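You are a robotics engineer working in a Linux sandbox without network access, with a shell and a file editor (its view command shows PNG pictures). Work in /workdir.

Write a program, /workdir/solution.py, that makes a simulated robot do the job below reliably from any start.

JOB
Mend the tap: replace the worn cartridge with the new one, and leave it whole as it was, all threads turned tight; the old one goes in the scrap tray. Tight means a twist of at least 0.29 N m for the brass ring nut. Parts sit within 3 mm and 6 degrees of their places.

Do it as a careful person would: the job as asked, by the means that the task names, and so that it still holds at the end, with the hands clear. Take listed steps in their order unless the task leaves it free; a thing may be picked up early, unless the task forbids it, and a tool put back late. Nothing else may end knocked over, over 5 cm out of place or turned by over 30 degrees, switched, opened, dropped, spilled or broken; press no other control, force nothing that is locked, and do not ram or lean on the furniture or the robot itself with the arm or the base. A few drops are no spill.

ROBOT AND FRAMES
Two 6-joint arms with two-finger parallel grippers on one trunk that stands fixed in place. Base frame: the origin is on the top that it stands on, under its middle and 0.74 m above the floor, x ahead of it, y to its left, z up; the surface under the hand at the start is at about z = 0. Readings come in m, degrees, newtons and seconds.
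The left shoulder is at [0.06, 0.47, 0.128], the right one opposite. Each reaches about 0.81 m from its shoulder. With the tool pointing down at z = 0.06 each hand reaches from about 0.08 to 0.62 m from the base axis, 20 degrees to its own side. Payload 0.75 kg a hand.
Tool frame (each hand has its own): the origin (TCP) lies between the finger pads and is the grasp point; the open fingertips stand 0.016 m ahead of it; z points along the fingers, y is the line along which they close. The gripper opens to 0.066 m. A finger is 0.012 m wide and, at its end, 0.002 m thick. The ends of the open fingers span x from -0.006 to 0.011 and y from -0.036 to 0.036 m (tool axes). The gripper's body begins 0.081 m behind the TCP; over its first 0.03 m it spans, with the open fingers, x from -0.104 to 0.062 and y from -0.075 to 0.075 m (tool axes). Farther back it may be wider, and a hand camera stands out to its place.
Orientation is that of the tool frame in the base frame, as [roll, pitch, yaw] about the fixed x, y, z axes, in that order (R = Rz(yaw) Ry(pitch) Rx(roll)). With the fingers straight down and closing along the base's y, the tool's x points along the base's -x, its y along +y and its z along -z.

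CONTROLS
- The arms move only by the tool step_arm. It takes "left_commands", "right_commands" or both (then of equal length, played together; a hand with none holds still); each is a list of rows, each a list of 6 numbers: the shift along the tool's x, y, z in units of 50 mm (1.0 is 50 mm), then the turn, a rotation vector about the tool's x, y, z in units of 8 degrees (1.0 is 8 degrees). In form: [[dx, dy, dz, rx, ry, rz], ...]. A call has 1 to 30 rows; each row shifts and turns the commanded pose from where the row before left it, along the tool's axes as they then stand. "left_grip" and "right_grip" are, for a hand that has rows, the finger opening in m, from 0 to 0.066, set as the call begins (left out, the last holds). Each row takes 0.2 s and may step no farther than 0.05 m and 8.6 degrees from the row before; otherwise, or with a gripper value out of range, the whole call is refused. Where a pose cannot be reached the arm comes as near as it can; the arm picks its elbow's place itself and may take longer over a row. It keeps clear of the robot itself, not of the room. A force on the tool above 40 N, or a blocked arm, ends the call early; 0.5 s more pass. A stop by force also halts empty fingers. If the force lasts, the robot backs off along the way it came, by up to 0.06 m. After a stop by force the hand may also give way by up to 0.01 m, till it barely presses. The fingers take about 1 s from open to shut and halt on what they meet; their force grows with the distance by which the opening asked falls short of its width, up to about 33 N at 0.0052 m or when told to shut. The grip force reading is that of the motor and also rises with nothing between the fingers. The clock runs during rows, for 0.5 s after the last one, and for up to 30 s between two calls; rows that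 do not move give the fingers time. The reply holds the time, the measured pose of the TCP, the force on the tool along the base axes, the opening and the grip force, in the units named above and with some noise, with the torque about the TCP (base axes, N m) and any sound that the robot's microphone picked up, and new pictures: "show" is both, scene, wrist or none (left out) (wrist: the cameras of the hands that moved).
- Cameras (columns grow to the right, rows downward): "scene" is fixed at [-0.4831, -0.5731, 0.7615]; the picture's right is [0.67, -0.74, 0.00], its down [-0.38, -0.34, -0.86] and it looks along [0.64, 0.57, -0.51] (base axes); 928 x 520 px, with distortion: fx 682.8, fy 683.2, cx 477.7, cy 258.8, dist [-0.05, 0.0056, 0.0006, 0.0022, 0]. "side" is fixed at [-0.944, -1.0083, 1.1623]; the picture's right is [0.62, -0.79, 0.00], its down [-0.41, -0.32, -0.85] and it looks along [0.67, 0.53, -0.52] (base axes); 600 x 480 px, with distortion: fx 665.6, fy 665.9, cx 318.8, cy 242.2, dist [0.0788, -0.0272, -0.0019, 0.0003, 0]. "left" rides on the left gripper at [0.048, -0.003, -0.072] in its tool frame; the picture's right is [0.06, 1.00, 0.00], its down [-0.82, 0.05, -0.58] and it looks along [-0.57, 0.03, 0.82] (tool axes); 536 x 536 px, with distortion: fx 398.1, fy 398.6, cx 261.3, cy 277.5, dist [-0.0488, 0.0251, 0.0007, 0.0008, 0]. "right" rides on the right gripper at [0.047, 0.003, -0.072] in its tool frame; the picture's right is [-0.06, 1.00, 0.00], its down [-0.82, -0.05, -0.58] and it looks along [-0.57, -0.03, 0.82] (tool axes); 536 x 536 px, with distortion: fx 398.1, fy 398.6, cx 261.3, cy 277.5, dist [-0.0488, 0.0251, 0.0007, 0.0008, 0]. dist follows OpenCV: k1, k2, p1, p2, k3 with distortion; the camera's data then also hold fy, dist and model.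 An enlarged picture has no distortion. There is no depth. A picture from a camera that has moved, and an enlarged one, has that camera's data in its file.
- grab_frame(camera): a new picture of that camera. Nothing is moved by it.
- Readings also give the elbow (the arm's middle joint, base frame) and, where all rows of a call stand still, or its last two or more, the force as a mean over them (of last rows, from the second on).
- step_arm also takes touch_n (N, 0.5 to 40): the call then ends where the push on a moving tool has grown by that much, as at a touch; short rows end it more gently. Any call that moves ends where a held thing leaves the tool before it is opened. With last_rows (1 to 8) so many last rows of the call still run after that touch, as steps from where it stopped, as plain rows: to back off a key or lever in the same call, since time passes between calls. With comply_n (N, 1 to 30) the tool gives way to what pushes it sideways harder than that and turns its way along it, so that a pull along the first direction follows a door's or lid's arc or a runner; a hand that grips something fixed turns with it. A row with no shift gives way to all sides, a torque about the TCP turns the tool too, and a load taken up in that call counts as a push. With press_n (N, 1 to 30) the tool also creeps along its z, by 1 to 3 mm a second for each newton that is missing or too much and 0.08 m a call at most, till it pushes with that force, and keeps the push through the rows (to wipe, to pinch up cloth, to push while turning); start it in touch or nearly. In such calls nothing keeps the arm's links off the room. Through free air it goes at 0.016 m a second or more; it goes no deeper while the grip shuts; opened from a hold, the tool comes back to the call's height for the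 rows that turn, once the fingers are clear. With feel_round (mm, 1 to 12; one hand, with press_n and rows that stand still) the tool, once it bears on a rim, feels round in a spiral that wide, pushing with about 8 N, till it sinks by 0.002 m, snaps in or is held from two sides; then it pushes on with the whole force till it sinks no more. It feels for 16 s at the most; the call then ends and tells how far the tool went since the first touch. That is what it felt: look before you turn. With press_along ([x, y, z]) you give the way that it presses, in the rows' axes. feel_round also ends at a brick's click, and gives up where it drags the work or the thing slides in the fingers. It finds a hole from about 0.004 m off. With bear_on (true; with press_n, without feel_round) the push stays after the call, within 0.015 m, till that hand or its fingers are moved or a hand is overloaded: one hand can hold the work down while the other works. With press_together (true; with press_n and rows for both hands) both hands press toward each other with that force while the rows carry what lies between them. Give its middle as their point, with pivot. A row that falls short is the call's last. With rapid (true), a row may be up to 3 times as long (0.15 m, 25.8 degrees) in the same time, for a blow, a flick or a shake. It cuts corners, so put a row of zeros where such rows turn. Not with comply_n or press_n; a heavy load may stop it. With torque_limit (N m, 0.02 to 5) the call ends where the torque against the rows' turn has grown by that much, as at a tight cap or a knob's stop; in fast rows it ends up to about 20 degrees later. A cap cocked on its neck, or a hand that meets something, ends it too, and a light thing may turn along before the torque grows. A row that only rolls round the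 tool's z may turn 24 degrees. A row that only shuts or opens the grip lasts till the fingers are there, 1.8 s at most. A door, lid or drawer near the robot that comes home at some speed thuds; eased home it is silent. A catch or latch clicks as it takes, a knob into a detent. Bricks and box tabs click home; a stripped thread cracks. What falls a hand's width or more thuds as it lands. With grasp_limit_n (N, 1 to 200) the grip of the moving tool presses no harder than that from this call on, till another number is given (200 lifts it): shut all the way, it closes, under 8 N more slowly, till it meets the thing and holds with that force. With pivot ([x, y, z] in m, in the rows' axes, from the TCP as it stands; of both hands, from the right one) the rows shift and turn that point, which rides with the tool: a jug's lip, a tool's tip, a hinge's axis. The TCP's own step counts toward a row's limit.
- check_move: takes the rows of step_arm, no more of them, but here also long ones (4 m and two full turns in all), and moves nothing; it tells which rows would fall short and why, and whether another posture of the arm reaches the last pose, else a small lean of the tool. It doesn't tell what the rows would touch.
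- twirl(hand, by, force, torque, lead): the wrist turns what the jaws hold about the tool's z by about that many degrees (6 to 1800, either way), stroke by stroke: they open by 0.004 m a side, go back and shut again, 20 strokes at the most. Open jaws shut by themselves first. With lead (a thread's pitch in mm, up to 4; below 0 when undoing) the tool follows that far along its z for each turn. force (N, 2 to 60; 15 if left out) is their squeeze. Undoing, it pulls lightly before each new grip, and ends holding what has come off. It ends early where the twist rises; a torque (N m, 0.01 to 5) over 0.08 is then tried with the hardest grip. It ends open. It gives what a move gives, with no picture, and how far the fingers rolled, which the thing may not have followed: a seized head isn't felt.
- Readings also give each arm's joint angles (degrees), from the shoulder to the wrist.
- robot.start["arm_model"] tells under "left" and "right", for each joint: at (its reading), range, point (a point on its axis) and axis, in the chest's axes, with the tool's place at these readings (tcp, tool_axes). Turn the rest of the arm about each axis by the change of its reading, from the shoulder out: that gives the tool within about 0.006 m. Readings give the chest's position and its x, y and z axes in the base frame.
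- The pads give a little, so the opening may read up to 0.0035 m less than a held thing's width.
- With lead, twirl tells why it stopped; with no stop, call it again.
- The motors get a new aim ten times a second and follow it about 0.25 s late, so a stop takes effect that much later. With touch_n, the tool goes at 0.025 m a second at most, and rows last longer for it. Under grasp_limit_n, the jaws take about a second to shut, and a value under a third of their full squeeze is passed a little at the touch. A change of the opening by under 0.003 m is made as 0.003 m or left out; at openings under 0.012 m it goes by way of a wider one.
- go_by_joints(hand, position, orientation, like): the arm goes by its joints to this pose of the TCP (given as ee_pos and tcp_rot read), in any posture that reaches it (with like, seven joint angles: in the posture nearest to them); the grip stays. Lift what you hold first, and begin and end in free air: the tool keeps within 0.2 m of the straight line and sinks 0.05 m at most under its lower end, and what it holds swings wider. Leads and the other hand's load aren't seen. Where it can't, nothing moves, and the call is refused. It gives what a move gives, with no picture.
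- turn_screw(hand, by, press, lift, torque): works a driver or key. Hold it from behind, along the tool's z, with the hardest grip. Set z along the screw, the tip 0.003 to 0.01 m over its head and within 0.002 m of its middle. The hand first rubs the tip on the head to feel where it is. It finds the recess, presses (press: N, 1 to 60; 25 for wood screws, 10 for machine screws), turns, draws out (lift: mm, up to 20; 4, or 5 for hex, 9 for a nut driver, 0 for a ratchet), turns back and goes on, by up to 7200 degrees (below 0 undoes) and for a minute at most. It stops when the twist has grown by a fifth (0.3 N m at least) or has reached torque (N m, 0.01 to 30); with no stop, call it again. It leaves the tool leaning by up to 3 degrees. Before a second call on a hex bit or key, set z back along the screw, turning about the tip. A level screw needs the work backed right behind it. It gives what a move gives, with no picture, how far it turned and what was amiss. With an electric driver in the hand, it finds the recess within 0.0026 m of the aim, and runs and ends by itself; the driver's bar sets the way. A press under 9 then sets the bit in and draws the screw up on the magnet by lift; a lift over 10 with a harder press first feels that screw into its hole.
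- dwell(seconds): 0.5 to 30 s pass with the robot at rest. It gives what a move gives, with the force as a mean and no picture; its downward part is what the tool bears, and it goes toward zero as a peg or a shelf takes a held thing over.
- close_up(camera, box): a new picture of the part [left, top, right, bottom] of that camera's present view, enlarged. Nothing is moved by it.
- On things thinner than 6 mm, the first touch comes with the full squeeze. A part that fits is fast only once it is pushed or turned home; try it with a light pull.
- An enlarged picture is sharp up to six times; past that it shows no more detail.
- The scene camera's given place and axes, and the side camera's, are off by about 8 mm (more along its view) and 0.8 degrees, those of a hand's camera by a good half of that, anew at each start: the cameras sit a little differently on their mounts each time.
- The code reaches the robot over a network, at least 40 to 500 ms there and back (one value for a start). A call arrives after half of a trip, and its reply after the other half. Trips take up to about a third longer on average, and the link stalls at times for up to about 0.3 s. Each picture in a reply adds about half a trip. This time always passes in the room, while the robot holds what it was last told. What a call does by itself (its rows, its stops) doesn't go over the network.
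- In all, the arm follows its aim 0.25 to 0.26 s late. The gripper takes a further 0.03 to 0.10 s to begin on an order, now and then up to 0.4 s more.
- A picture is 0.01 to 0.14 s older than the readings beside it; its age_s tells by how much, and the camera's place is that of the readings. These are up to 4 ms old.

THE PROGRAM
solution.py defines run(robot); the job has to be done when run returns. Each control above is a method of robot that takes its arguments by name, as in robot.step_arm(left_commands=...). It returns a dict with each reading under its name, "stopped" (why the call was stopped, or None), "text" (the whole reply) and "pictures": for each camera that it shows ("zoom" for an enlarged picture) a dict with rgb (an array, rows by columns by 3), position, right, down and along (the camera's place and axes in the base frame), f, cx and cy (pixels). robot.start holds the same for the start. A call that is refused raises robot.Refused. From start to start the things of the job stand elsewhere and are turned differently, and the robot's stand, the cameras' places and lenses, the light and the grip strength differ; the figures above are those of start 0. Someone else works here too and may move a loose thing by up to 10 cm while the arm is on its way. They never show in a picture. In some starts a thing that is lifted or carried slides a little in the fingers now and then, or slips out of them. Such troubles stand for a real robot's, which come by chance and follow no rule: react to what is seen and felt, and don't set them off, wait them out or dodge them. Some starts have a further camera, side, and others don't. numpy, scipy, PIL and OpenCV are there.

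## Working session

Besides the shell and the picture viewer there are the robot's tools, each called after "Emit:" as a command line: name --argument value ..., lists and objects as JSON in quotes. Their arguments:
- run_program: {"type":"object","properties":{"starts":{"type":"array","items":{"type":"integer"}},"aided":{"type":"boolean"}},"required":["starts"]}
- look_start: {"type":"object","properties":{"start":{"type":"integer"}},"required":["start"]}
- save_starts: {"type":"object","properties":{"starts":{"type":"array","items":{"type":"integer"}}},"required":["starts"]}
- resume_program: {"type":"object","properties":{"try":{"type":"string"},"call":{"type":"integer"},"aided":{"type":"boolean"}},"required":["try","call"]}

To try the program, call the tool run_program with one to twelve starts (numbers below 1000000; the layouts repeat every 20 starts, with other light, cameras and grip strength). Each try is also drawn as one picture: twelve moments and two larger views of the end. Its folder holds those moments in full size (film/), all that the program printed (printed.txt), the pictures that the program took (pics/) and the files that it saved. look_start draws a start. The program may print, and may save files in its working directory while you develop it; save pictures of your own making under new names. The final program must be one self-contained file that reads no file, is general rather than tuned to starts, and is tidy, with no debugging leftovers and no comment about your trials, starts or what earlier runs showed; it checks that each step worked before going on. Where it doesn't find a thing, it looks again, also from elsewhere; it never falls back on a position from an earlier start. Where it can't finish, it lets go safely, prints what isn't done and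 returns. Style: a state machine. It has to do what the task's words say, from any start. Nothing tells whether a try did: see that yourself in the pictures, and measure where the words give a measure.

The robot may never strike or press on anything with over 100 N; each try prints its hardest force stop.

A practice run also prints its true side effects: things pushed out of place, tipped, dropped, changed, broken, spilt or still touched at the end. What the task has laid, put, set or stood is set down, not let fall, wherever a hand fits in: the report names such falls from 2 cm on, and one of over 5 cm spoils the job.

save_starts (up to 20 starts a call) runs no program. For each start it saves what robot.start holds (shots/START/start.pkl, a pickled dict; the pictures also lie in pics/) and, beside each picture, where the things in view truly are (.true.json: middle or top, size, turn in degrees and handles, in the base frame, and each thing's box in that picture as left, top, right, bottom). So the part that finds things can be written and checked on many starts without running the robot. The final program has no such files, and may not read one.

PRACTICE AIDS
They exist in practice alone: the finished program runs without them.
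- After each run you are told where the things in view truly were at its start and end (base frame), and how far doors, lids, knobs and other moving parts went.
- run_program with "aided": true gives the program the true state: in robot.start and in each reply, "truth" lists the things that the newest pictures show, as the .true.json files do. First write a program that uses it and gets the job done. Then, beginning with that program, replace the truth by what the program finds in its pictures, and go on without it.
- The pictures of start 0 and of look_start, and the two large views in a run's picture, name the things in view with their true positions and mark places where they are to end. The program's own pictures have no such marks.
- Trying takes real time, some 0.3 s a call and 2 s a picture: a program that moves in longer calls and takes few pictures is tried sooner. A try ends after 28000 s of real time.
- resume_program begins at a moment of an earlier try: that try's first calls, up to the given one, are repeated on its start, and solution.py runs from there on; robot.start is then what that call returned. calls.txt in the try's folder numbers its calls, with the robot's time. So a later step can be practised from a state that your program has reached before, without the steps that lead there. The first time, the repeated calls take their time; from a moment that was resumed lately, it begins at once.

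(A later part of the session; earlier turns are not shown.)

```bash
cd /workdir; cat src/j_job.py
```

```text
# ---------------------------------------------------------------- the job

NUT_PITCH = 0.00133
NUT_TWIST = 0.48        # N m beyond the wrist's own friction; the job asks for 0.29
LEAST_NUT_TWIST = 0.36


class Mender(Scout):
    """The state machine: each state does one step, checks it and names the next state."""

    TRIES, VISITS = 4, 14   # how often a state may fail, and come up at all, for one part
    REMEDIES = {"press_home": "take_off", "screw_on": "unscrew", "tighten": "screw_on"}

    def __init__(self, robot):
        super().__init__(robot)
        waists = ((0.022, 0.034), (0.047, 0.0226))
        self.old = Part("worn cartridge", 0.082, 0.025, 0.056, 0.0226, waists)
        self.new = Part("new cartridge", 0.082, 0.025, 0.056, 0.0226, waists, prod=0.027, ledge=0.037)
        self.nut = Part("ring nut", 0.103, 0.004, 0.019, 0.048, [(0.011, 0.048)], ends=0.018)
        self.lever = Part("lever", 0.140, 0.002, 0.023, 0.0473, prod=0.028)
        self.button = Part("button", 0.160, 0.002, 0.0255, 0.0203, [(0.012, 0.0203)], ends=0.0, prod=0.012)
        ring = Part("white ring", 0.123, 0.0, 0.0178, 0.0408, [(0.0065, 0.0408)], ends=0.015)
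        dome = Part("dome", 0.100, 0.002, 0.032, 0.053, [(0.019, 0.053)], ends=0.02, prod=0.032)
        self.build = [self.new, self.nut, ring, dome, self.lever, self.button]
        self.stack = [self.old] + self.build[1:]    # what is on the tap, from the bottom up
        self.faulty = self.old  # the part down to which the tap has to be stripped
        self.worker = None      # the arm that works at the tap
        self.part = None        # the part in hand, or next in line
        self.failed = None      # the state that last failed
        self.crowded = False    # whether the worn cartridge has to wait until the other parts are off the table
        self.shape_lever("lever")

    def run(self):
        state, visits, failures = "look_round", Counter(), Counter()
        while state != "done":
            key = (state, self.part)
            visits[key] += 1
            if visits[key] > self.VISITS or failures[key] >= self.TRIES:
                state = "give_up"
            try:
                state = getattr(self, state)()
            except Trouble as trouble:
                print(f"{state}: {trouble}")
                failures[key] += 1
                self.failed, state = state, "recover" if self.part else "look_round"

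    # ------------------------------------------------------------ where things are

    def seat(self, part):
        return self.tap @ upright(UP * part.seat, part.yaw)

    def put(self, part, pose):
        part.pose, part.grip = pose, None
        self.room.set_part(part)

    def shape_lever(self, name):
        lever = self.lever
        lever.shape = SHAPES[name]
        lever.grips = [lever.straight] + lever_grips(lever.shape, lever.straight.width)

    def place_tap(self):
        self.room.set_tap(self.tap)
        for part in self.stack:
            self.put(part, self.seat(part))

    def on_tap(self):
        return ["tap"] + [part.name for part in self.stack]

    def stack_top(self):
        return max([COLLAR_TOP] + [part.seat + part.shape.height for part in self.stack if part is not self.part])

    def over_tap(self, pose):
        return apart(pose, self.tap) < 0.045 and pose[2, 3] > 0.07

    def loose(self):
        return [part for part in (self.old, *self.build) if part not in self.stack]

    def against_tap(self, part):
        """Whether the loose part lies on the tap's plate or spout, or leans on them."""
        points = apply(part.pose, part.shape.hull)
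        stands = tilt_of(part.pose) < 5 * DEG and points[:, 2].min() < 0.008
        return not stands and any(solid.distances(points, 0.01).min() < 0.004 for solid in self.room.solids["tap"])

    def scrapped(self):
        """Whether the worn cartridge lies in the tray."""
        if self.tray is None or self.old in self.stack or self.old.grip:
            return False
        corners = apply(inverse(self.tray) @ self.old.pose, self.old.shape.hull)
        return (abs(corners[:, :2]) < TRAY[:2]).all() and corners[:, 2].min() < TRAY[2] - 0.01

    def next_part(self):
        """The part whose turn it is, or None when all is done."""
        if self.faulty in self.stack:
            return self.stack[-1]
        scrap, build = [self.old] * (not self.scrapped()), [part for part in self.build if part not in self.stack]
        return next(iter(build + scrap if self.crowded else scrap + build), None)

    def planner(self, part):
        arms = sorted(self.arms, key=lambda arm: arm is not self.worker)
        others = [other for other in self.loose() if other is not part]
        return Planner(self.room, part, arms, self.tap, self.tray if part is self.old else None, others)

    # ------------------------------------------------------------ states: taking stock

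    def look_round(self):
        self.sweep_table()
        return "find_tap"

    def find_tap(self):
        """Go over each red spot that may be the tap's button, until the whole tap shows below it."""
        spots = [(tap_under(view, point, YAWS, 0)[0], point) for view in self.views()
                 for point in view.buttons() if self.in_reach(point)]
        for point in [point for _, point in sorted(spots, key=lambda spot: -spot[0])][:5] + self.tiles():
            arm = self.use(self.nearest(point))
            view = self.look_at(np.r_[point[:2], 0.1], SAFE_HEIGHT - 0.1, 0.05)
            for button in view.buttons() if view else []:
                score, tap = tap_under(view, button, span(175 * DEG, 9 * DEG), 8 * DEG)
                fit = Fit(view, tap_outline, tap, spread_of(0.01, 3 * DEG), reaches=(6, 4, 2.5, 2))
                if score > 0.5 and fit.share > 0.6 and arm.found_mount is not None:
                    self.survey = Survey(self.arms, upright(button, yaw_of(fit.pose)))
                    self.survey.add(arm, view, fit)
                    return "calibrate"
        raise Trouble("the tap is not found")

    def calibrate(self):
        """Look at the tap from several sides with each hand, until each sees it where it expects it."""
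        self.worker = min(self.arms,
                          key=lambda arm: norm(arm.chain.shoulder - self.tap[:3, 3]) - 0.05 * (arm is self.arm))
        rounds = ((0, 0.21, 0.05), (-55, 0.16, 0.04), (0, 0.15, 0.08), (55, 0.16, 0.04), (0, 0.19, 0.17),
                  (0, 0.12, 0.26), (0, 0.14, 0.03))
        closer = ((110, 0.14, 0.02), (55, 0.125, 0), (-55, 0.125, 0), (-110, 0.14, 0.02), (0, 0.12, 0))
        for arm in sorted(self.arms, key=lambda arm: arm is not self.worker):
            self.use(arm)
            seen = [self.sight_tap(*each) for each in (rounds + closer if arm is self.worker else rounds)]
            if arm is self.worker and (sum(miss < 0.05 for miss in seen) < 5 or min(seen[-3:]) > 0.0015):
                raise Trouble("the hand does not see the tap where it should")
        return "take_stock"

    def sight_tap(self, roll, distance, back):
        """Add one sight of the tap; returns how far its top was from where it was expected."""
        self.place_tap()
        view = self.look_at(self.tap[:3, 3] + UP * 0.1, distance, back, rolls=(roll,))
        if view is None or self.arm.found_mount is None:
            return np.inf
        top, doubt = apply(self.tap, UP * BUTTON_TOP), self.survey.doubt(self.arm)
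        starts = [self.tap] + [tap_under(view, button, yaw_of(self.tap) + span(24 * DEG, 6 * DEG), 8 * DEG)[1]
                               for button in view.buttons() if norm(button - top) < 0.07]
        swings = frame(top) @ nudges(roll=span(3 * DEG, 3 * DEG), pitch=span(3 * DEG, 3 * DEG)) @ frame(-top)
        fit = max((Fit(view, tap_outline, self.tap, 4 * doubt, swing @ start, reaches=(8, 5, 3, 2))
                   for start in starts for swing in swings), key=lambda fit: fit.share)
        if fit.share < 0.6:
            return np.inf
        self.survey.add(self.arm, view, fit)
        return norm((apply(fit.pose, UP * BUTTON_TOP) - top)[:2])

    def take_stock(self):
        """Chart the leaflet and the bare table, find the tray and the new cartridge, and note how the lever stands."""
        self.place_tap()
        leaflet, score = find_leaflet(self.views(fixed=False))
        if score > 0.2:
            self.room.set_leaflet(leaflet)
        self.room.chart(self.views(), self.tap)
        for point in self.glimpses(self.trays)[:1]:
            self.tray = upright(point)
        for point in self.glimpses(lambda view: view.blobs(view.coloured(BLUE), 0.028, 0.04))[:1]:
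            self.put(self.new, upright(point))
        self.seek_tray()
        self.put(self.new, self.seek(self.new))
        self.lever.yaw = self.lever_yaw()
        self.place_tap()
        return "plan"

    def top_view(self, part):
        """A picture of the part on the tap from close above, about along the spout."""
        arm, point = self.use(self.worker), apply(self.seat(part), UP * 0.02)
        rolls = [wrap(yaw_of(self.tap) + side - arm.chain.bearing(point)) / DEG for side in (np.pi, 2.4, -2.4)]
        view = self.look_at(point, 0.1, 0.0, rolls)
        if view is None:
            raise Trouble(f"the hand cannot look at the {part.name}")
        return view

    def lever_yaw(self):
        """How the lever on the tap is turned from the spout's line; a turn too small to be measured counts as none."""
        view, seat = self.top_view(self.lever), self.tap @ frame(UP * self.lever.seat)
        poses = seat @ nudges(yaw=span(60 * DEG, 0.5 * DEG))
        yaw = yaw_of(inverse(seat) @ search(view, self.lever.shape.seen_in(seat, seat), poses, nudges(), 0.001)[1])
        return yaw if abs(yaw) > 2.7 * DEG else 0.0

    def plan(self):
        """Choose the next part; one that has fallen against the tap goes first, as soon as a hand can get at it."""
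        self.faulty = self.faulty if self.faulty in self.stack else None
        fallen = (part for part in filter(self.against_tap, self.loose()) if self.planner(part).way(due=False))
        last, self.part, self.failed = self.part, next(fallen, self.next_part()), None
        if self.part is None:
            return "finish"
        if self.part is not last:
            self.part.stops.clear()
        if self.part in self.stack:
            return "unscrew" if self.part is self.nut else "take_off"
        if self.part is self.button and self.lever.shape is SHAPES["lever with button"]:
            self.shape_lever("lever")
            self.stack.append(self.button)
            self.place_tap()
            return "press_home"
        return "pick_up"

    # ------------------------------------------------------------ holding parts

    def come_round(self, tool):
        """Bring the open fingers round the part."""
        arm = self.arm
        arm.settle(backed(tool, 0.02), 0.001)
        arm.move(tool, stride=0.005)
        arm.settle(tool)
        arm.relax()

    def clasp(self, tool, grip):
        """Shut the fingers on the part that the tool pose was meant for, and check by its width that they have it."""
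        arm, part = self.arm, self.part
        arm.grip(0.0)
        if abs(arm.width - grip.width) > 0.003:
            raise Trouble(f"the fingers do not have the {part.name}")
        offset = apply(inverse(tool), arm.pose[:3, 3]) * [1, 0, 1]
        self.hold(Grip(grip.pose @ frame(offset), grip.width))

    def hold(self, grip):
        part = self.part
        part.grip = part.taken = grip
        self.arm.load = part.load(grip)
        self.room.solids.pop(part.name, None)

    def held_pose(self):
        return self.arm.pose @ inverse(self.part.grip.pose)

    def lift(self):
        """Raise the held part clear of what it lay on; off the tap it is drawn briskly, lest its catch takes again."""
        arm, part = self.arm, self.part
        tool, rise = arm.pose, 0.03
        if self.over_tap(self.held_pose()):
            foot = part.shape.lowest(self.held_pose())
            if foot < part.seat + part.bite + 0.004:
                if arm.push(raised(tool, part.seat + part.bite + 0.006 - foot), 25, stride=0.009) > 0.002:
                    raise Trouble(f"the {part.name} does not come off")
                arm.ease(tool)
            rise = self.stack_top() + 0.014 - foot
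        if part in self.stack:
            self.stack.remove(part)
        arm.move(arm.chain.drawn_in(raised(tool, max(rise, 0.0))), stride=0.007)

    def gauge(self):
        """See how the part now sits in the fingers; says whether it has slid."""
        arm, part = self.arm, self.part
        if arm.width < 0.002:
            raise Trouble(f"the {part.name} has left the fingers")
        share, pose, slid = find_held(arm.look(), part.shape, arm.pose, arm.pose @ inverse(part.taken.pose))
        if share < SEEN:
            return False
        part.grip = Grip(inverse(pose) @ arm.pose, part.grip.width)
        part.taken = part.grip if slid else part.taken
        arm.load = part.load(part.grip)
        return slid

    def let_go(self, pose):
        """Open the fingers round the part, which stays at that pose, and back clear of it."""
        arm, part, grip = self.arm, self.part, self.part.grip
        arm.grip(grip.opening)
        arm.load = NO_POINTS
        self.put(part, pose)
        arm.move(backed(arm.pose, part.hover(grip)), stride=0.008)

    # ------------------------------------------------------------ states: taking the tap apart

    def stance(self, tools, opening, load=NO_POINTS):
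        """The best of these tool poses at the tap."""
        tool = self.room.best(self.use(self.worker), tools, opening, load, skip=self.on_tap(), back=0.025)
        if tool is None:
            raise Trouble(f"the hand cannot get at the {self.part.name} on the tap")
        return tool

    def take_off(self):
        part, grip = self.part, self.part.straight
        tool = self.stance(part.tools(part.pose, grip), grip.opening)
        height = max(self.stack_top() + TIP + 0.014, tool[2, 3] + part.hover(grip))
        self.room.travel(self.arm, at_height(tool, height), grip.opening)
        self.come_round(tool)
        self.clasp(tool, grip)
        self.lift()
        if part is self.button and self.lever_follows(tool):
            self.carry_lever(tool)
        self.gauge()
        return "lay_down"

    def lever_follows(self, tool):
        """Whether the lever has come along with the button, which was taken at that tool pose."""
        arm, lever = self.arm, self.lever
        arm.move(raised(tool, 0.05), stride=0.01)
        view = arm.look()
        seated, along = (find_part(view, lever.shape, raised(lever.pose, rise), 0.003)[0].share
                         for rise in (0.0, arm.pose[2, 3] - tool[2, 3]))
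        return along > max(seated, SEEN)

    def carry_lever(self, tool):
        """The button sits too fast to come out: it stays in the lever, and the two go as one part."""
        self.button.grip, self.part = None, self.lever
        self.shape_lever("lever with button")
        self.stack.remove(self.lever)
        self.hold(Grip(inverse(self.lever.pose) @ tool, self.button.straight.width))

    def stroke(self):
        """The widest range of headings in which the hand can turn the nut."""
        headings = self.worker.chain.bearing(self.tap[:3, 3]) + span(110 * DEG, 10 * DEG)
        tools = [hand_down(apply(self.seat(self.nut), UP * self.nut.grasp), heading) for heading in headings]
        best, clear = [], []
        for heading, gap in zip(headings, self.room.clearances(self.worker, tools, OPEN, skip=self.on_tap())):
            clear = clear + [heading] if gap > 0.008 else []
            best = max(best, clear, key=len)
        if len(best) < 7:
            raise Trouble("there is no room to turn the ring nut")
        return best[0], best[-1]

    def nut_tool(self, heading):
        return hand_down(self.nut.pose[:3, 3] + UP * self.nut.grasp, heading)

    def take_nut(self, heading):
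        """Take hold of the nut on the tap; returns the tool's pose."""
        arm, tool = self.use(self.worker), self.nut_tool(heading)
        if norm(arm.pose[:3, 3] - tool[:3, 3]) < 0.008:
            arm.grip(OPEN)
            arm.move(tool)
            arm.settle(tool, 0.0008)
            arm.relax()
        else:
            self.room.travel(arm, at_height(tool, self.stack_top() + TIP + 0.014), OPEN)
            self.come_round(tool)
        self.clasp(tool, self.nut.straight)
        return tool

    def turn_nut(self, angle, pace, limit):
        """Turn the held nut; returns how far it went and whether the twist grew by `limit`, which ends that."""
        arm, nut = self.arm, self.nut
        before = arm.q[5]
        stopped = arm.spin(angle, pace, torque_limit=limit)
        turned = arm.chain.sense * (arm.q[5] - before)
        height = nut.pose[2, 3] + NUT_PITCH * turned / (2 * np.pi)
        nut.pose = at_height(self.tap, np.clip(height, nut.seat, nut.seat + nut.bite))
        return abs(turned), stopped

    def unscrew(self):
        """Undo the nut stroke by stroke, trying it with a light pull after each."""
        low, high = self.stroke()
        for _ in range(int(2200 * DEG / (high - low))):
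            self.take_nut(low)
            if self.turn_nut(15 * DEG, 3 * DEG, 1.5)[1] or self.turn_nut(high - low - 15 * DEG, 8 * DEG, 1.5)[1]:
                raise Trouble("the ring nut does not turn")
            tool = self.nut_tool(high)
            if self.arm.push(raised(tool, 0.008), 8) < 0.002:
                self.arm.ease(tool)
                self.lift()
                self.gauge()
                return "lay_down"
            self.arm.relax()
        raise Trouble("the ring nut does not come off")

    # ------------------------------------------------------------ states: parts on the table

    def find(self):
        self.put(self.part, self.seek(self.part))
        return "pick_up" if self.over_tap(self.part.pose) else "plan"

    def fit_to_go_on(self):
        """Whether the held part is due on the tap, and is held from straight above by the worker."""
        part = self.part
        return part is self.next_part() and part is not self.old and self.arm is self.worker \
            and part.grip.pose[2, 2] < -np.cos(9 * DEG) and abs(self.arm.width - part.straight.width) < 0.003 \
            and norm(step_of(inverse(part.straight.pose) @ part.grip.pose)[:3]) < 0.008 \
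            and (part is not self.lever or part.grip.pose[1, 1] < -0.9)

    def pick_up(self):
        part = self.part
        way = self.planner(part).way(due=part is self.next_part())
        if way is None and part is self.old and not self.crowded:
            self.crowded = True
            return "plan"
        if way is None:
            raise Trouble(f"the hands cannot get at the {part.name}")
        arm, grip, tool = way
        hover = part.hover(grip)
        part.misses.append(tool)
        self.room.travel(self.use(arm), backed(tool, hover + 0.02), grip.opening)
        for doubt in (0.02, 0.004):
            fit, pose = find_part(arm.look(), part.shape, tool @ inverse(grip.pose), doubt)
            if fit.share < SEEN:
                return "find"
            self.put(part, pose)
            tool = pose @ grip.pose
            arm.settle(backed(tool, hover), 0.0015)
        self.come_round(tool)
        self.clasp(tool, grip)
        part.misses.clear()
        self.lift()
        self.gauge()
        return "put_on" if self.fit_to_go_on() else "lay_down"

    def place_for(self):
        """The tool pose that sets the held part down: in the tray if it belongs there and the hand gets there."""
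        arm, part = self.arm, self.part
        if part is self.old and self.planner(part).into_tray(arm, part.grip) is not None:
            self.seek_tray()
            tool = self.planner(part).into_tray(arm, part.grip)
            if tool is not None:
                return raised(tool, -0.006)
        tool = self.planner(part).setting(arm, part.grip)
        if tool is None:
            raise Trouble(f"there is no place for the {part.name}")
        return tool

    def lay_down(self):
        arm, part = self.arm, self.part
        tool = self.place_for()
        pose = tool @ inverse(part.grip.pose)
        self.room.travel(arm, raised(tool, 0.045 if part is self.old else 0.025))
        if self.gauge():
            return "lay_down"
        tool = pose @ part.grip.pose
        arm.settle(raised(tool, 0.017), 0.002)
        if not 0.001 < arm.push(raised(tool, -0.02), 4, stride=0.0025) < 0.033:
            raise Trouble(f"the {part.name} does not meet the table where it should")
        arm.relax()
        part.stops.append(pose)
        enough = SURE if self.failed or lean_of(tool) > 9 * DEG else SEEN
        self.let_go(frame(np.minimum(self.held_pose()[:3, 3], [1, 1, pose[2, 3] + 0.002]), pose[:3, :3]))
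        if tilt_of(pose) > DEG or find_part(arm.look(), part.shape, part.pose, 0.004)[0].share < enough:
            return "find"
        if part is self.old and self.scrapped():
            self.seek_tray()
        return "plan"

    # ------------------------------------------------------------ states: building the tap up

    def put_on(self):
        """Lower the held part onto the tap until it rests on its seat, its thread or its catch."""
        arm, part = self.arm, self.part
        tool = self.stance(part.tools(self.seat(part), part.grip), part.grip.opening, arm.load)
        seat = tool @ inverse(part.grip.pose)
        self.room.travel(arm, at_height(seat, self.stack_top() + 0.014) @ part.grip.pose)
        for x, y in ((0, 0), (1, 0), (-1, 0), (0, 1), (0, -1)):
            self.gauge()
            if not self.fit_to_go_on():
                return "lay_down"
            tool = seat @ frame([0.0015 * x, 0.0015 * y, 0]) @ part.grip.pose
            arm.settle(raised(tool, self.stack_top() + 0.007 - part.seat), 0.0005, part.grasp)
            arm.heard = ""
            arm.push(raised(tool, -0.005), 7)
            if self.held_pose()[2, 3] < part.seat + part.bite + 0.0028:
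                break
            arm.ease(tool)
            arm.move(raised(tool, self.stack_top() + 0.012 - part.seat), stride=0.005)
        else:
            raise Trouble(f"the {part.name} does not go on")
        if part.prod:
            arm.push(raised(tool, -0.005), 18, "snap", 0.002)
        arm.ease(tool)
        self.stack.append(part)
        if part is self.nut:
            part.pose = raised(self.seat(part), part.bite)
            return "screw_on"
        self.let_go(self.seat(part))
        return "press_home" if part.prod and "snap" not in arm.heard else "inspect"

    def press_home(self):
        """Press on the part's top with the fingertips until it snaps in or sits at its height."""
        part = self.part
        prod = hand_down(UP * (part.seat + part.ledge + TIP), 0) @ frame([-0.0034, 0, 0])
        tool = self.stance(round_about(self.tap[:3, 3], prod), part.prod)
        arm, clear = self.arm, raised(tool, part.bite + part.shape.height - part.ledge + 0.012)
        self.room.travel(arm, clear, part.prod)
        arm.settle(raised(tool, part.bite + 0.008))
        arm.push(raised(tool, -0.005), 27, "snap", 0.002)
        proud = arm.pose[2, 3] - tool[2, 3]
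        arm.ease(tool)
        arm.move(clear, stride=0.008)
        if "snap" not in arm.heard and proud > 0.0012:
            raise Trouble(f"the {part.name} does not go home")
        return "inspect"

    def inspect(self):
        """See that the part is on its seat and turned as it was; in doubt, look again from above."""
        part, seat = self.part, self.seat(self.part)
        fit, pose = find_part(self.arm.look(), part.shape, seat, 0.006)
        if fit.share < LIKELY:
            fit, pose = find_part(self.top_view(part), part.shape, seat, 0.006)
        askew = part is self.lever and abs(yaw_of(inverse(seat) @ pose)) > 3 * DEG
        if fit.share < SEEN or apart(pose, seat) > 0.005 or askew and abs(self.lever_yaw() - part.yaw) > 4 * DEG:
            self.stack.remove(part)
            raise Trouble(f"the {part.name} does not show on its seat")
        return "review" if part is self.button else "plan"

    def review(self):
        """See that the lever of the whole tap still stands as it did; if not, it has to come off again."""
        lever, yaw = self.lever, self.lever_yaw()
        if abs(yaw - lever.yaw) > 4.5 * DEG:
            self.put(lever, self.tap @ upright(UP * lever.seat, yaw))
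            self.faulty = lever
        return "plan"

    def screw_on(self):
        """Run the nut down its thread until the twist rises; if it does so early, the nut is cocked."""
        low, high = self.stroke()
        for _ in range(int(1700 * DEG / (high - low)) + 2):
            tool = self.take_nut(high)
            self.arm.move(raised(tool, -0.002), force=2.0)
            angle, stopped = self.turn_nut(low - high, 4 * DEG, 0.15)
            if stopped and self.nut.pose[2, 3] < self.nut.seat + 0.4 * self.nut.bite:
                return "tighten"
            if stopped and angle < 20 * DEG:
                break
        raise Trouble("the ring nut does not run down its thread")

    def tighten(self):
        arm, nut = self.arm, self.nut
        low, high = self.stroke()
        nut.pose = self.seat(nut)
        tool = self.take_nut(min(high, (low + high) / 2 + 40 * DEG))
        arm.grip(OPEN)
        arm.spin(-6 * DEG, 2 * DEG, hold=2)
        friction, twist = abs(arm.twist), 0.0
        self.clasp(tool, nut.straight)
        for _ in range(40):
            arm.spin(-1.5 * DEG, 2 * DEG, hold=2)
            twist = max(twist, abs(arm.twist) - friction)
            if twist > NUT_TWIST:
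                break
        arm.relax()
        self.let_go(self.seat(nut))
        if twist < LEAST_NUT_TWIST:
            raise Trouble("the ring nut does not get tight")
        print(f"The ring nut is tight at {twist:.2f} N m.")
        return "plan"

    # ------------------------------------------------------------ states: after a failed step, and the end

    def still_holds(self):
        """Whether the fingers carry the part; what else they have shut on at the tap belongs to the tap."""
        arm, part = self.arm, self.part
        if part.grip is None or part in self.stack:
            return False
        arm.grip(0.0)
        return abs(arm.width - part.grip.width) < 0.003 or arm.width > 0.002 and not self.over_tap(arm.pose)

    def recover(self):
        """Get the hand clear, with the part if it still has it, and go on from where the part now is."""
        arm, part = self.arm, self.part
        holds = self.still_holds()
        if holds and self.failed == "pick_up" and abs(arm.width - part.grip.width) > 0.003:
            arm.push(at_height(arm.pose, (part.pose @ part.grip.pose)[2, 3]), 4)    # it slid through: put it back
        elif holds:
            if self.failed == "lay_down" and arm.pose[2, 3] < 0.1:
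                self.room.rule_out(self.held_pose()[:3, 3])
            self.lift()
            return "lay_down"
        if part.grip:
            self.put(part, part.pose if part in self.stack else self.held_pose())
        arm.load = NO_POINTS
        if arm.pose[2, 3] < 0.25:
            arm.grip(min(OPEN, arm.width + 0.022))
            arm.move(arm.chain.drawn_in(backed(arm.pose, 0.07)), stride=0.008)
        return self.REMEDIES.get(self.failed, "plan") if part in self.stack else "find"

    def finish(self):
        for arm in self.arms:
            self.park(arm)
        print("The tap is mended and the worn cartridge is in the scrap tray.")
        return "done"

    def give_up(self):
        """Set down what is held, take the hands away and say what is left to do."""
        with suppress(Trouble):
            state = self.recover() if self.part else None
            for _ in range(self.TRIES):
                state = self.lay_down() if state == "lay_down" else None
        if self.part and self.part.grip:
            with suppress(Trouble):
                self.arm.push(at_height(self.arm.pose, 0.0), 4, stride=0.005)
            with suppress(Trouble):
                self.let_go(self.held_pose())
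        for arm in self.arms:
            with suppress(Trouble):
                self.park(arm)
        undone = ["the worn cartridge is still in the tap"] * (self.old in self.stack)
        undone += ["the worn cartridge is not in the scrap tray"] * (not self.scrapped())
        undone += [f"the {part.name} is not on the tap" for part in self.build if part not in self.stack]
        undone += [f"the {part.name} may not be home" for part in self.stack if part is self.part]
        undone += ["the lever does not stand as it did"] * (self.faulty is self.lever)
        print("Not done: " + "; ".join(undone) + ".")
        return "done"


def run(robot):
    Mender(robot).run()
```

```bash
cd /workdir; cat src/d_shapes.py
```

```text
# ---------------------------------------------------------------- shapes

YAWS = np.arange(24) * 15 * DEG


def drum(radius, bottom, top):
    """Corner points of a cylinder about z."""
    return np.array([radius * toward(yaw) + UP * z for yaw in YAWS[::2] for z in (bottom, top)])


def brick(low, high):
    return grid(*zip(low, high)).astype(float)


def glints(normals, points, eye, up):
    """Whether polished faces with these normals mirror the room rather than the table."""
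    sight = unit(eye - points)
    facing = (normals * sight).sum(-1)
    return (facing > 0.05) & (2 * facing * (normals @ up) - sight @ up > -0.15)


class Turned:
    """A part that is round about its z axis, with the origin at its foot; sizes are given in mm.

    `solids` are the cylinders (radius, bottom, top) that it fills; `rims` are its circular outlines and `creases`
    the circles that also show against the part itself, both as (radius, height). It comes to rest at `tilts`
    (degrees about its x), and drops into these rests by itself when it is let go at one of the `tips`.
    """

    def __init__(self, colour, solids, rims, creases, tilts=(0, 90, 180), tips=(6, 12, 96, 102)):
        self.colour = colour
        self.solids, self.rims, self.creases = (np.array(rows, float) / 1000 for rows in (solids, rims, creases))
        self.radius, self.height = self.solids[:, 0].max(), self.solids[:, 2].max()
        self.middle = UP * self.height / 2
        self.pieces = [drum(*solid) for solid in self.solids if solid[2] - solid[1] > 0.002]
        self.tilts, self.tips = tilts, tips

    @property
    def hull(self):
        return np.concatenate(self.pieces)

    def lowest(self, pose):
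        return apply(pose, self.hull)[:, 2].min()

    def resting(self, axes):
        """Its pose with these axes on the table, the middle over the origin."""
        pose = frame(-axes @ self.middle, axes)
        return raised(pose, -self.lowest(pose))

    def rests(self):
        """Axes for the ways in which it comes to rest on the table."""
        return [turn([tilt * DEG, 0, 0]) for tilt in self.tilts]

    def slants(self):
        """Axes for the ways in which it may be propped on something."""
        return [turn([tilt * DEG, 0, 0]) for tilt in range(15, 166, 15)]

    def strewn(self, turns, point):
        """Its poses on a surface at the point, with each of these axes and at all headings."""
        return [upright(point, yaw) @ self.resting(axes) for axes in turns for yaw in self.headings(axes)]

    def releases(self):
        """The poses in which it may be let go, the most upright first."""
        return [self.resting(turn([side * tilt * DEG, 0, 0]))
                for tilt in sorted(self.tilts + self.tips) for side in ((1, -1) if tilt % 180 else (1,))]

    def spins(self, pose):
        """Whether it is the same to the hand from every heading."""
        return lean_of(pose) < 5 * DEG

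    def aliases(self, pose):
        """The poses that are the same as this one, with x about level."""
        if self.spins(pose):
            return pose @ nudges(yaw=YAWS)
        return pose @ nudges(yaw=np.arctan2(-pose[2, 0], pose[2, 1]) + np.array([0, 12, -12, 24, -24, 36, -36]) * DEG)

    def perches(self):
        """Axes for the ways in which it may hang on the tap."""
        return [turn([roll * DEG, 0, 0]) for roll in range(0, 51, 10)]

    def headings(self, axes):
        """The yaws that cover how it may be turned when it lies with these axes."""
        return span(0 if self.spins(axes) else 176 * DEG, 8 * DEG / max(np.sin(lean_of(axes)), 0.2))

    def hides(self, points, eye, margin=0.0):
        return np.any([behind_cylinder(points, eye, radius + margin, bottom - margin, top + margin)
                       for radius, bottom, top in self.solids], axis=0)

    def borders(self, eye, up):
        """The points of its rims that show against the background."""
        edges = sum((circle_edges(eye, radius, height, self.colour) for radius, height in self.rims), NO_EDGES)
        return self.skyline(edges, eye)

    def skyline(self, edges, eye):
        beyond = edges.points + 0.0005 * edges.normals
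        return edges.only(~self.hides(beyond + unit(beyond - eye), eye))

    def outline(self, eye, up):
        """The edges that show from the eye; `up` is the way up in its own frame."""
        edges = sum((circle_edges(eye, *crease, ANY) for crease in self.creases), self.borders(eye, up))
        for radius, bottom, top in self.solids:
            if top - bottom > 0.009 and (self.colour != ANY or abs(up[2]) < 0.7):
                edges += self.skyline(flank_edges(eye, radius, bottom + 0.001, top - 0.001, self.colour), eye)
        return edges.only(~self.hides(edges.points, eye, -0.0004))

    def seen_in(self, base, pose):
        """Its outline at a pose, as a model whose own frame is `base`."""
        within = inverse(base) @ pose
        return lambda eye: self.outline(apply(inverse(within), eye), pose[2, :3]).moved(within)


class Polished(Turned):
    """A chrome part, whose rims show where a face beside them glints."""

    def borders(self, eye, up):
        edges = sum((circle_edges(eye, radius, height, ANY) for radius, height in self.rims), NO_EDGES)
        ends = UP * np.sign(edges.points[:, 2:] - self.height / 2)
        sides = unit(edges.points * [1, 1, 0])
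        return edges.only(glints(ends, edges.points, eye, up) | glints(sides, edges.points, eye, up))


class Lever(Polished):
    """A round hub with a flat handle toward -x."""

    HANDLE = frame([-0.0605, 0, 0.025], turn([0, 8 * DEG, 0]))
    HALF = np.array([0.0365, 0.0097, 0.0027])

    def __init__(self, *sizes):
        super().__init__(*sizes, tips=(28, 35, 42, 97, 104))
        self.middle = np.array([-0.025, 0, 0.017])
        self.pieces.append(apply(self.HANDLE, self.HALF * grid(span(1, 0.5), (-1, 1), (-1, 1))))

    def rests(self):
        sides = [turn([side * np.pi / 2, 0, 0]) @ turn(UP * side * 8.5 * DEG) for side in (1, -1)]
        return [np.eye(3), *sides, turn([0, 4 * DEG, 0]) @ turn([np.pi, 0, 0])]

    def slants(self):
        return [turn([0, pitch * DEG, 0]) @ turn([roll * DEG, 0, 0])
                for pitch in (-30, -15, 15, 30, 45, 60, 75) for roll in (0, 90, 180, 270)]

    def perches(self):
        return [turn([0, pitch * DEG, 0]) @ turn([roll * DEG, 0, 0])
                for pitch in range(-24, 37, 12) for roll in (-20, 0, 20)]

    def headings(self, axes):
        return span(176 * DEG, 8 * DEG)

    def spins(self, pose):
        return False

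    def aliases(self, pose):
        return pose[None]

    def borders(self, eye, up):
        hub = super().borders(eye, up)
        hub = hub.only((hub.points[:, 0] > -0.012) | (abs(hub.points[:, 1]) > 0.013) | (hub.points[:, 2] < 0.01))
        eye, up = apply(inverse(self.HANDLE), eye), up @ self.HANDLE[:3, :3]
        handle, (length, across, thick) = NO_EDGES, np.diag(self.HALF)
        for face, side in ((thick, across), (-thick, across), (across, thick), (-across, thick)):
            if glints(unit(face), face, eye, up):
                for edge in (side, -side):
                    handle += line_edges(eye, face + edge - 0.85 * length, face + edge + 0.85 * length, edge, 24, ANY)
                handle += line_edges(eye, face - length - 0.6 * side, face - length + 0.6 * side, -length, 4, ANY)
        return hub + handle.moved(self.HANDLE)


CARTRIDGE = [(17.5, 0, 36), (16.5, 36, 37), (12, 37, 56), (11, 56, 57), (4.8, 57, 75)]
HUB, HUB_RIMS = [(23.8, 0, 24.5), (21, 24.5, 27)], [(21, 27), (23.6, 24.5), (23.6, 0)]
SHAPES = {
    "worn cartridge": Turned(ANY, CARTRIDGE, [(17.4, 1), (17.4, 36), (11.8, 56)], [(4.8, 74)], (0, 90), (6, 12)),
    "new cartridge": Turned(BLUE, CARTRIDGE, [(17.4, 6), (17.4, 36), (11.8, 56)], [(4.8, 74)], (0, 90), (6, 12)),
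    "ring nut": Turned(YELLOW, [(24.2, 0, 19.3), (23.4, 19.3, 20)], [(24.2, 0.5), (24.1, 19.3), (23.4, 20)],
                       [(12.4, 20), (23.4, 20), (21, 0)]),
    "white ring": Turned(PALE, [(20.6, 0, 9)], [(20.6, 0.5), (20.6, 8.5)], [(12.1, 8.7), (12.1, 0.3)], (0, 90),
                         (20, 40)),
    "dome": Polished(ANY, [(27.3, 0, 34), (25.4, 34, 36.6), (21.5, 36.6, 39)], [(21.5, 39), (25.5, 36.6), (27.2, 0)],
                     [(12.7, 39), (25.5, 0)]),
    "lever": Lever(ANY, HUB, HUB_RIMS, [(8.2, 27), (7, 0)]),
    "lever with button": Lever(ANY, HUB + [(10.7, 27, 36)], HUB_RIMS, [(10.7, 27), (10.7, 35.3), (7, 0)]),
    "button": Turned(RED, [(6.9, 0, 6), (10.7, 6, 15.3), (9.5, 15.3, 16)],
                     [(10.7, 7), (10.7, 15.2), (9.5, 16), (6.8, 0.5)], [(6.7, 0), (10.5, 6)], (0, 53, 90, 180)),
}
ROUGHNESS = 0.0004      # how far the parts' true outlines are from these shapes

PLATE = (0.055, 0.062, 0.018)
SPOUT = ((-0.128, -0.019, 0.04), (0, 0.019, 0.085))
COLLAR_TOP, BUTTON_TOP = 0.111, 0.1745
TRAY = (0.065, 0.055, 0.03)
TRAY_FLOOR = 0.004
LEAFLET = (0.0965, 0.21, 0.265)
LEAFLET_RIDGE = 0.028


def tap_outline(eye):
    """The whole tap's foot plate and button; its spout points toward -x."""
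    plate = slab_edges(eye, PLATE, 0.006, PALE)
    hidden = behind_cylinder(plate.points, eye, 0.031, 0.02, 0.14) | behind_box(plate.points, eye, *SPOUT) \
        | behind_cylinder(plate.points, eye, 0.026, 0.14, 0.168) \
        | behind_box(plate.points, eye, (-0.1, -0.015, 0.15), (0, 0.015, 0.177))
    rim = circle_edges(eye, 0.011, BUTTON_TOP, RED)
    return plate.only(~hidden) + rim.only(((eye - rim.points)[:, :2] * rim.points[:, :2]).sum(1) < 5e-5)


def tap_with_spout(eye):
    """The tap's outline with the sides of its spout, which tell how it is turned."""
    return sum((line_edges(eye, [-0.06, side * 0.015, 0.066], [-0.12, side * 0.015, 0.081], [0, side, 0], 24, PALE)
                for side in (-1, 1)), tap_outline(eye))


def tray_outline(eye):
    edges = slab_edges(eye, TRAY, 0.014, YELLOW)
    return edges.only(edges.kinds == YELLOW)


def leaflet_outline(eye):
    """The printed face of the standing leaflet, which looks toward -x."""
    depth, width, height = LEAFLET
    corners = np.array([[-depth, -width, 0], [-depth, width, 0], [LEAFLET_RIDGE, width, height],
                        [LEAFLET_RIDGE, -width, height]])
    return sum((line_edges(eye, 0.93 * a + 0.07 * b, 0.07 * a + 0.93 * b, a + b - 2 * corners.mean(0), 12, PALE)
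                for a, b in zip(corners, np.roll(corners, -1, 0))), NO_EDGES)


# ---------------------------------------------------------------- finding things

def tap_under(view, button, yaws, tilt):
    """Score and pose of a tap whose button shows where that point does, for a view that may be off by `tilt`."""
    eye, top = view.pose[:3, 3], frame(UP * BUTTON_TOP)
    centres = [upright(eye + (button - eye) * depth, yaw) @ inverse(top)
               for yaw in yaws for depth in 1 + span(tilt, 0.07)]
    tilts = span(tilt, 2 * DEG)
    _, pose = search(view, tap_with_spout, centres, top @ nudges(roll=tilts, pitch=tilts) @ inverse(top), 0.005)
    centres = [frame(unit(button - eye) * depth) @ pose for depth in span(0.012, 0.006)]
    tilts = span(2 * DEG, 0.7 * DEG)
    moves = top @ nudges(roll=tilts, pitch=tilts, yaw=span(6 * DEG, 2 * DEG)) @ inverse(top)
    return search(view, tap_with_spout, centres, moves, 0.002)


def find_leaflet(views):
    """The leaflet's pose that agrees best with all views, and its mean score in the best two."""
    def scores(poses, stride):
        return np.array([sweep(view, outline, poses, stride) for view in views])

    outline = leaflet_outline(np.array([-1.0, 0.0, 0.6]))
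    poses = nudges(np.arange(-0.1, 0.8, 0.03), span(0.8, 0.03), yaw=span(100 * DEG, 10 * DEG))
    shifts = span(0.03, 0.0075)
    around = nudges(shifts, shifts, yaw=span(9 * DEG, 1.5 * DEG))
    poses = np.concatenate([pose @ around for pose in poses[np.argsort(-scores(poses, 0.025).sum(0))[:8]]])
    fine = scores(poses, 0.012)
    best = fine.sum(0).argmax()
    return poses[best], np.sort(fine[:, best])[-2:].mean()


def find_part(view, shape, guess, doubt, tilt=0.7 * DEG, rise=0.002):
    """Fit and pose of a part that lies about as guessed, within `doubt` sideways."""
    pose = level = frame(apply(guess, shape.middle))
    outline = shape.seen_in(level, guess)
    if doubt > 0.005:
        yaws = span(0 if shape.spins(guess) else 12 * DEG, 2 * DEG)
        _, pose = search(view, outline, level @ nudges(yaw=yaws), nudges(span(doubt, 0.002), span(doubt, 0.002)), 0.002)
    shifts = span(min(doubt, 0.003), 0.0005)
    _, pose = search(view, outline, [pose], nudges(shifts, shifts, span(2 * rise, 0.001)), 0.0006)
    spread = spread_of((0.003, 0.003, rise), (tilt, tilt, 3 * DEG))
    fit = Fit(view, outline, at_height(pose, level[2, 3]), spread, pose, roughness=ROUGHNESS)
    return fit, upright(fit.pose[:3, 3], yaw_of(fit.pose)) @ inverse(level) @ guess


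def make_out(views, shape, guesses, doubt, depth, tilt):
    """Share and pose of a part that lies like one of the guesses, within `doubt` sideways and `depth` in height.

    Each view proposes poses; those on which all views agree best are refined, by up to twice `tilt`, and fitted.
    """
    def best_of(views, pose, moves, stride):
        level = frame(apply(pose, shape.middle))
        outline, poses = shape.seen_in(level, pose), level @ moves
        outlines = [outline(view.pose[:3, 3] - level[:3, 3]).sparse() for view in views]
        scores = sum(sweep(view, edges, poses, stride, 0.6) * len(edges) ** 0.5 for view, edges in zip(views, outlines))
        return scores.max(), poses[scores.argmax()] @ inverse(level) @ pose

    def leading(scored, count):
        """The best poses, so many of each tilt."""
        tilts = {}
        for _, pose in sorted(scored, key=lambda each: -each[0]):
            tilts.setdefault(round(tilt_of(pose) / (25 * DEG)), []).append(pose)
        return [pose for poses in tilts.values() for pose in poses[:count]]

    stride, agreed, fitted = min(0.004, shape.radius / 4), [], []
    sideways, near = nudges(span(doubt, stride), span(doubt, stride)), span(stride, stride / 2)
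    for view in views:
        for pose in leading((best_of([view], guess, sideways, stride) for guess in guesses), 6):
            sight = apply(pose, shape.middle) - view.pose[:3, 3]
            moves = [frame(sight * rise / sight[2]) @ nudges(near, near) for rise in span(depth, stride / 2)]
            agreed.append(best_of(views, pose, np.concatenate(moves), stride / 2))
    near, tilts = span(0.0015, 0.0015), span(tilt, 4 * DEG)
    for pose in leading(agreed, 4):
        for _ in range(2):
            _, pose = best_of(views, pose, nudges(near, near, near, tilts, tilts, span(4 * DEG, 4 * DEG)), 0.0015)
        fits = [find_part(view, shape, pose, 0.003, 2 * DEG, 0.001)[0] for view in views]
        fitted.append((sum(fit.support for fit in fits), np.mean([fit.share for fit in fits]), pose))
    return max(fitted, key=lambda each: each[0])[1:]


def find_held(view, shape, tool, taken):
    """Share and pose of a held part, and whether it has slid or turned between the pads from its pose `taken`."""
    pads, fitted = tool @ frame(PAD), []
    for reach, stride, swings in ((0.003, 0.0005, (0,)), (0.012, 0.001, span(28 * DEG, 4 * DEG))):
        shifts, slid = span(reach, stride), len(swings) > 1
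        spread = spread_of((0.002, 0.0004, 0.002), np.array([0.3, 2 if slid else 1, 2]) * DEG)
        for swing in nudges(pitch=swings):
            outline = shape.seen_in(pads, pads @ swing @ inverse(pads) @ taken)
            _, start = search(view, outline, [pads], nudges(x=shifts, z=shifts), stride + 0.0001)
            fit = Fit(view, outline, start if slid else pads, spread, start, roughness=ROUGHNESS / 2)
            change = step_of(inverse(pads) @ fit.pose @ swing)
            merit = fit.share - slid * (0.135 + 4 * norm(change[:3]) + 0.1 * norm(change[3:]))
            fitted.append((merit, fit.share, fit.pose @ swing @ inverse(pads) @ taken, slid))
    return max(fitted, key=lambda each: each[0])[1:]


def find_tray(view, guess, doubt):
    """Score and pose of the tray within `doubt` of the guess."""
    shifts = span(doubt, 0.008)
    centres = guess @ nudges(yaw=span(90 * DEG, 9 * DEG))
    _, pose = search(view, tray_outline, centres, nudges(shifts, shifts), 0.008, 0.55)
    shifts = span(0.008, 0.002)
    return search(view, tray_outline, [pose], nudges(shifts, shifts, yaw=span(9 * DEG, 3 * DEG)), 0.003, 0.55)
```

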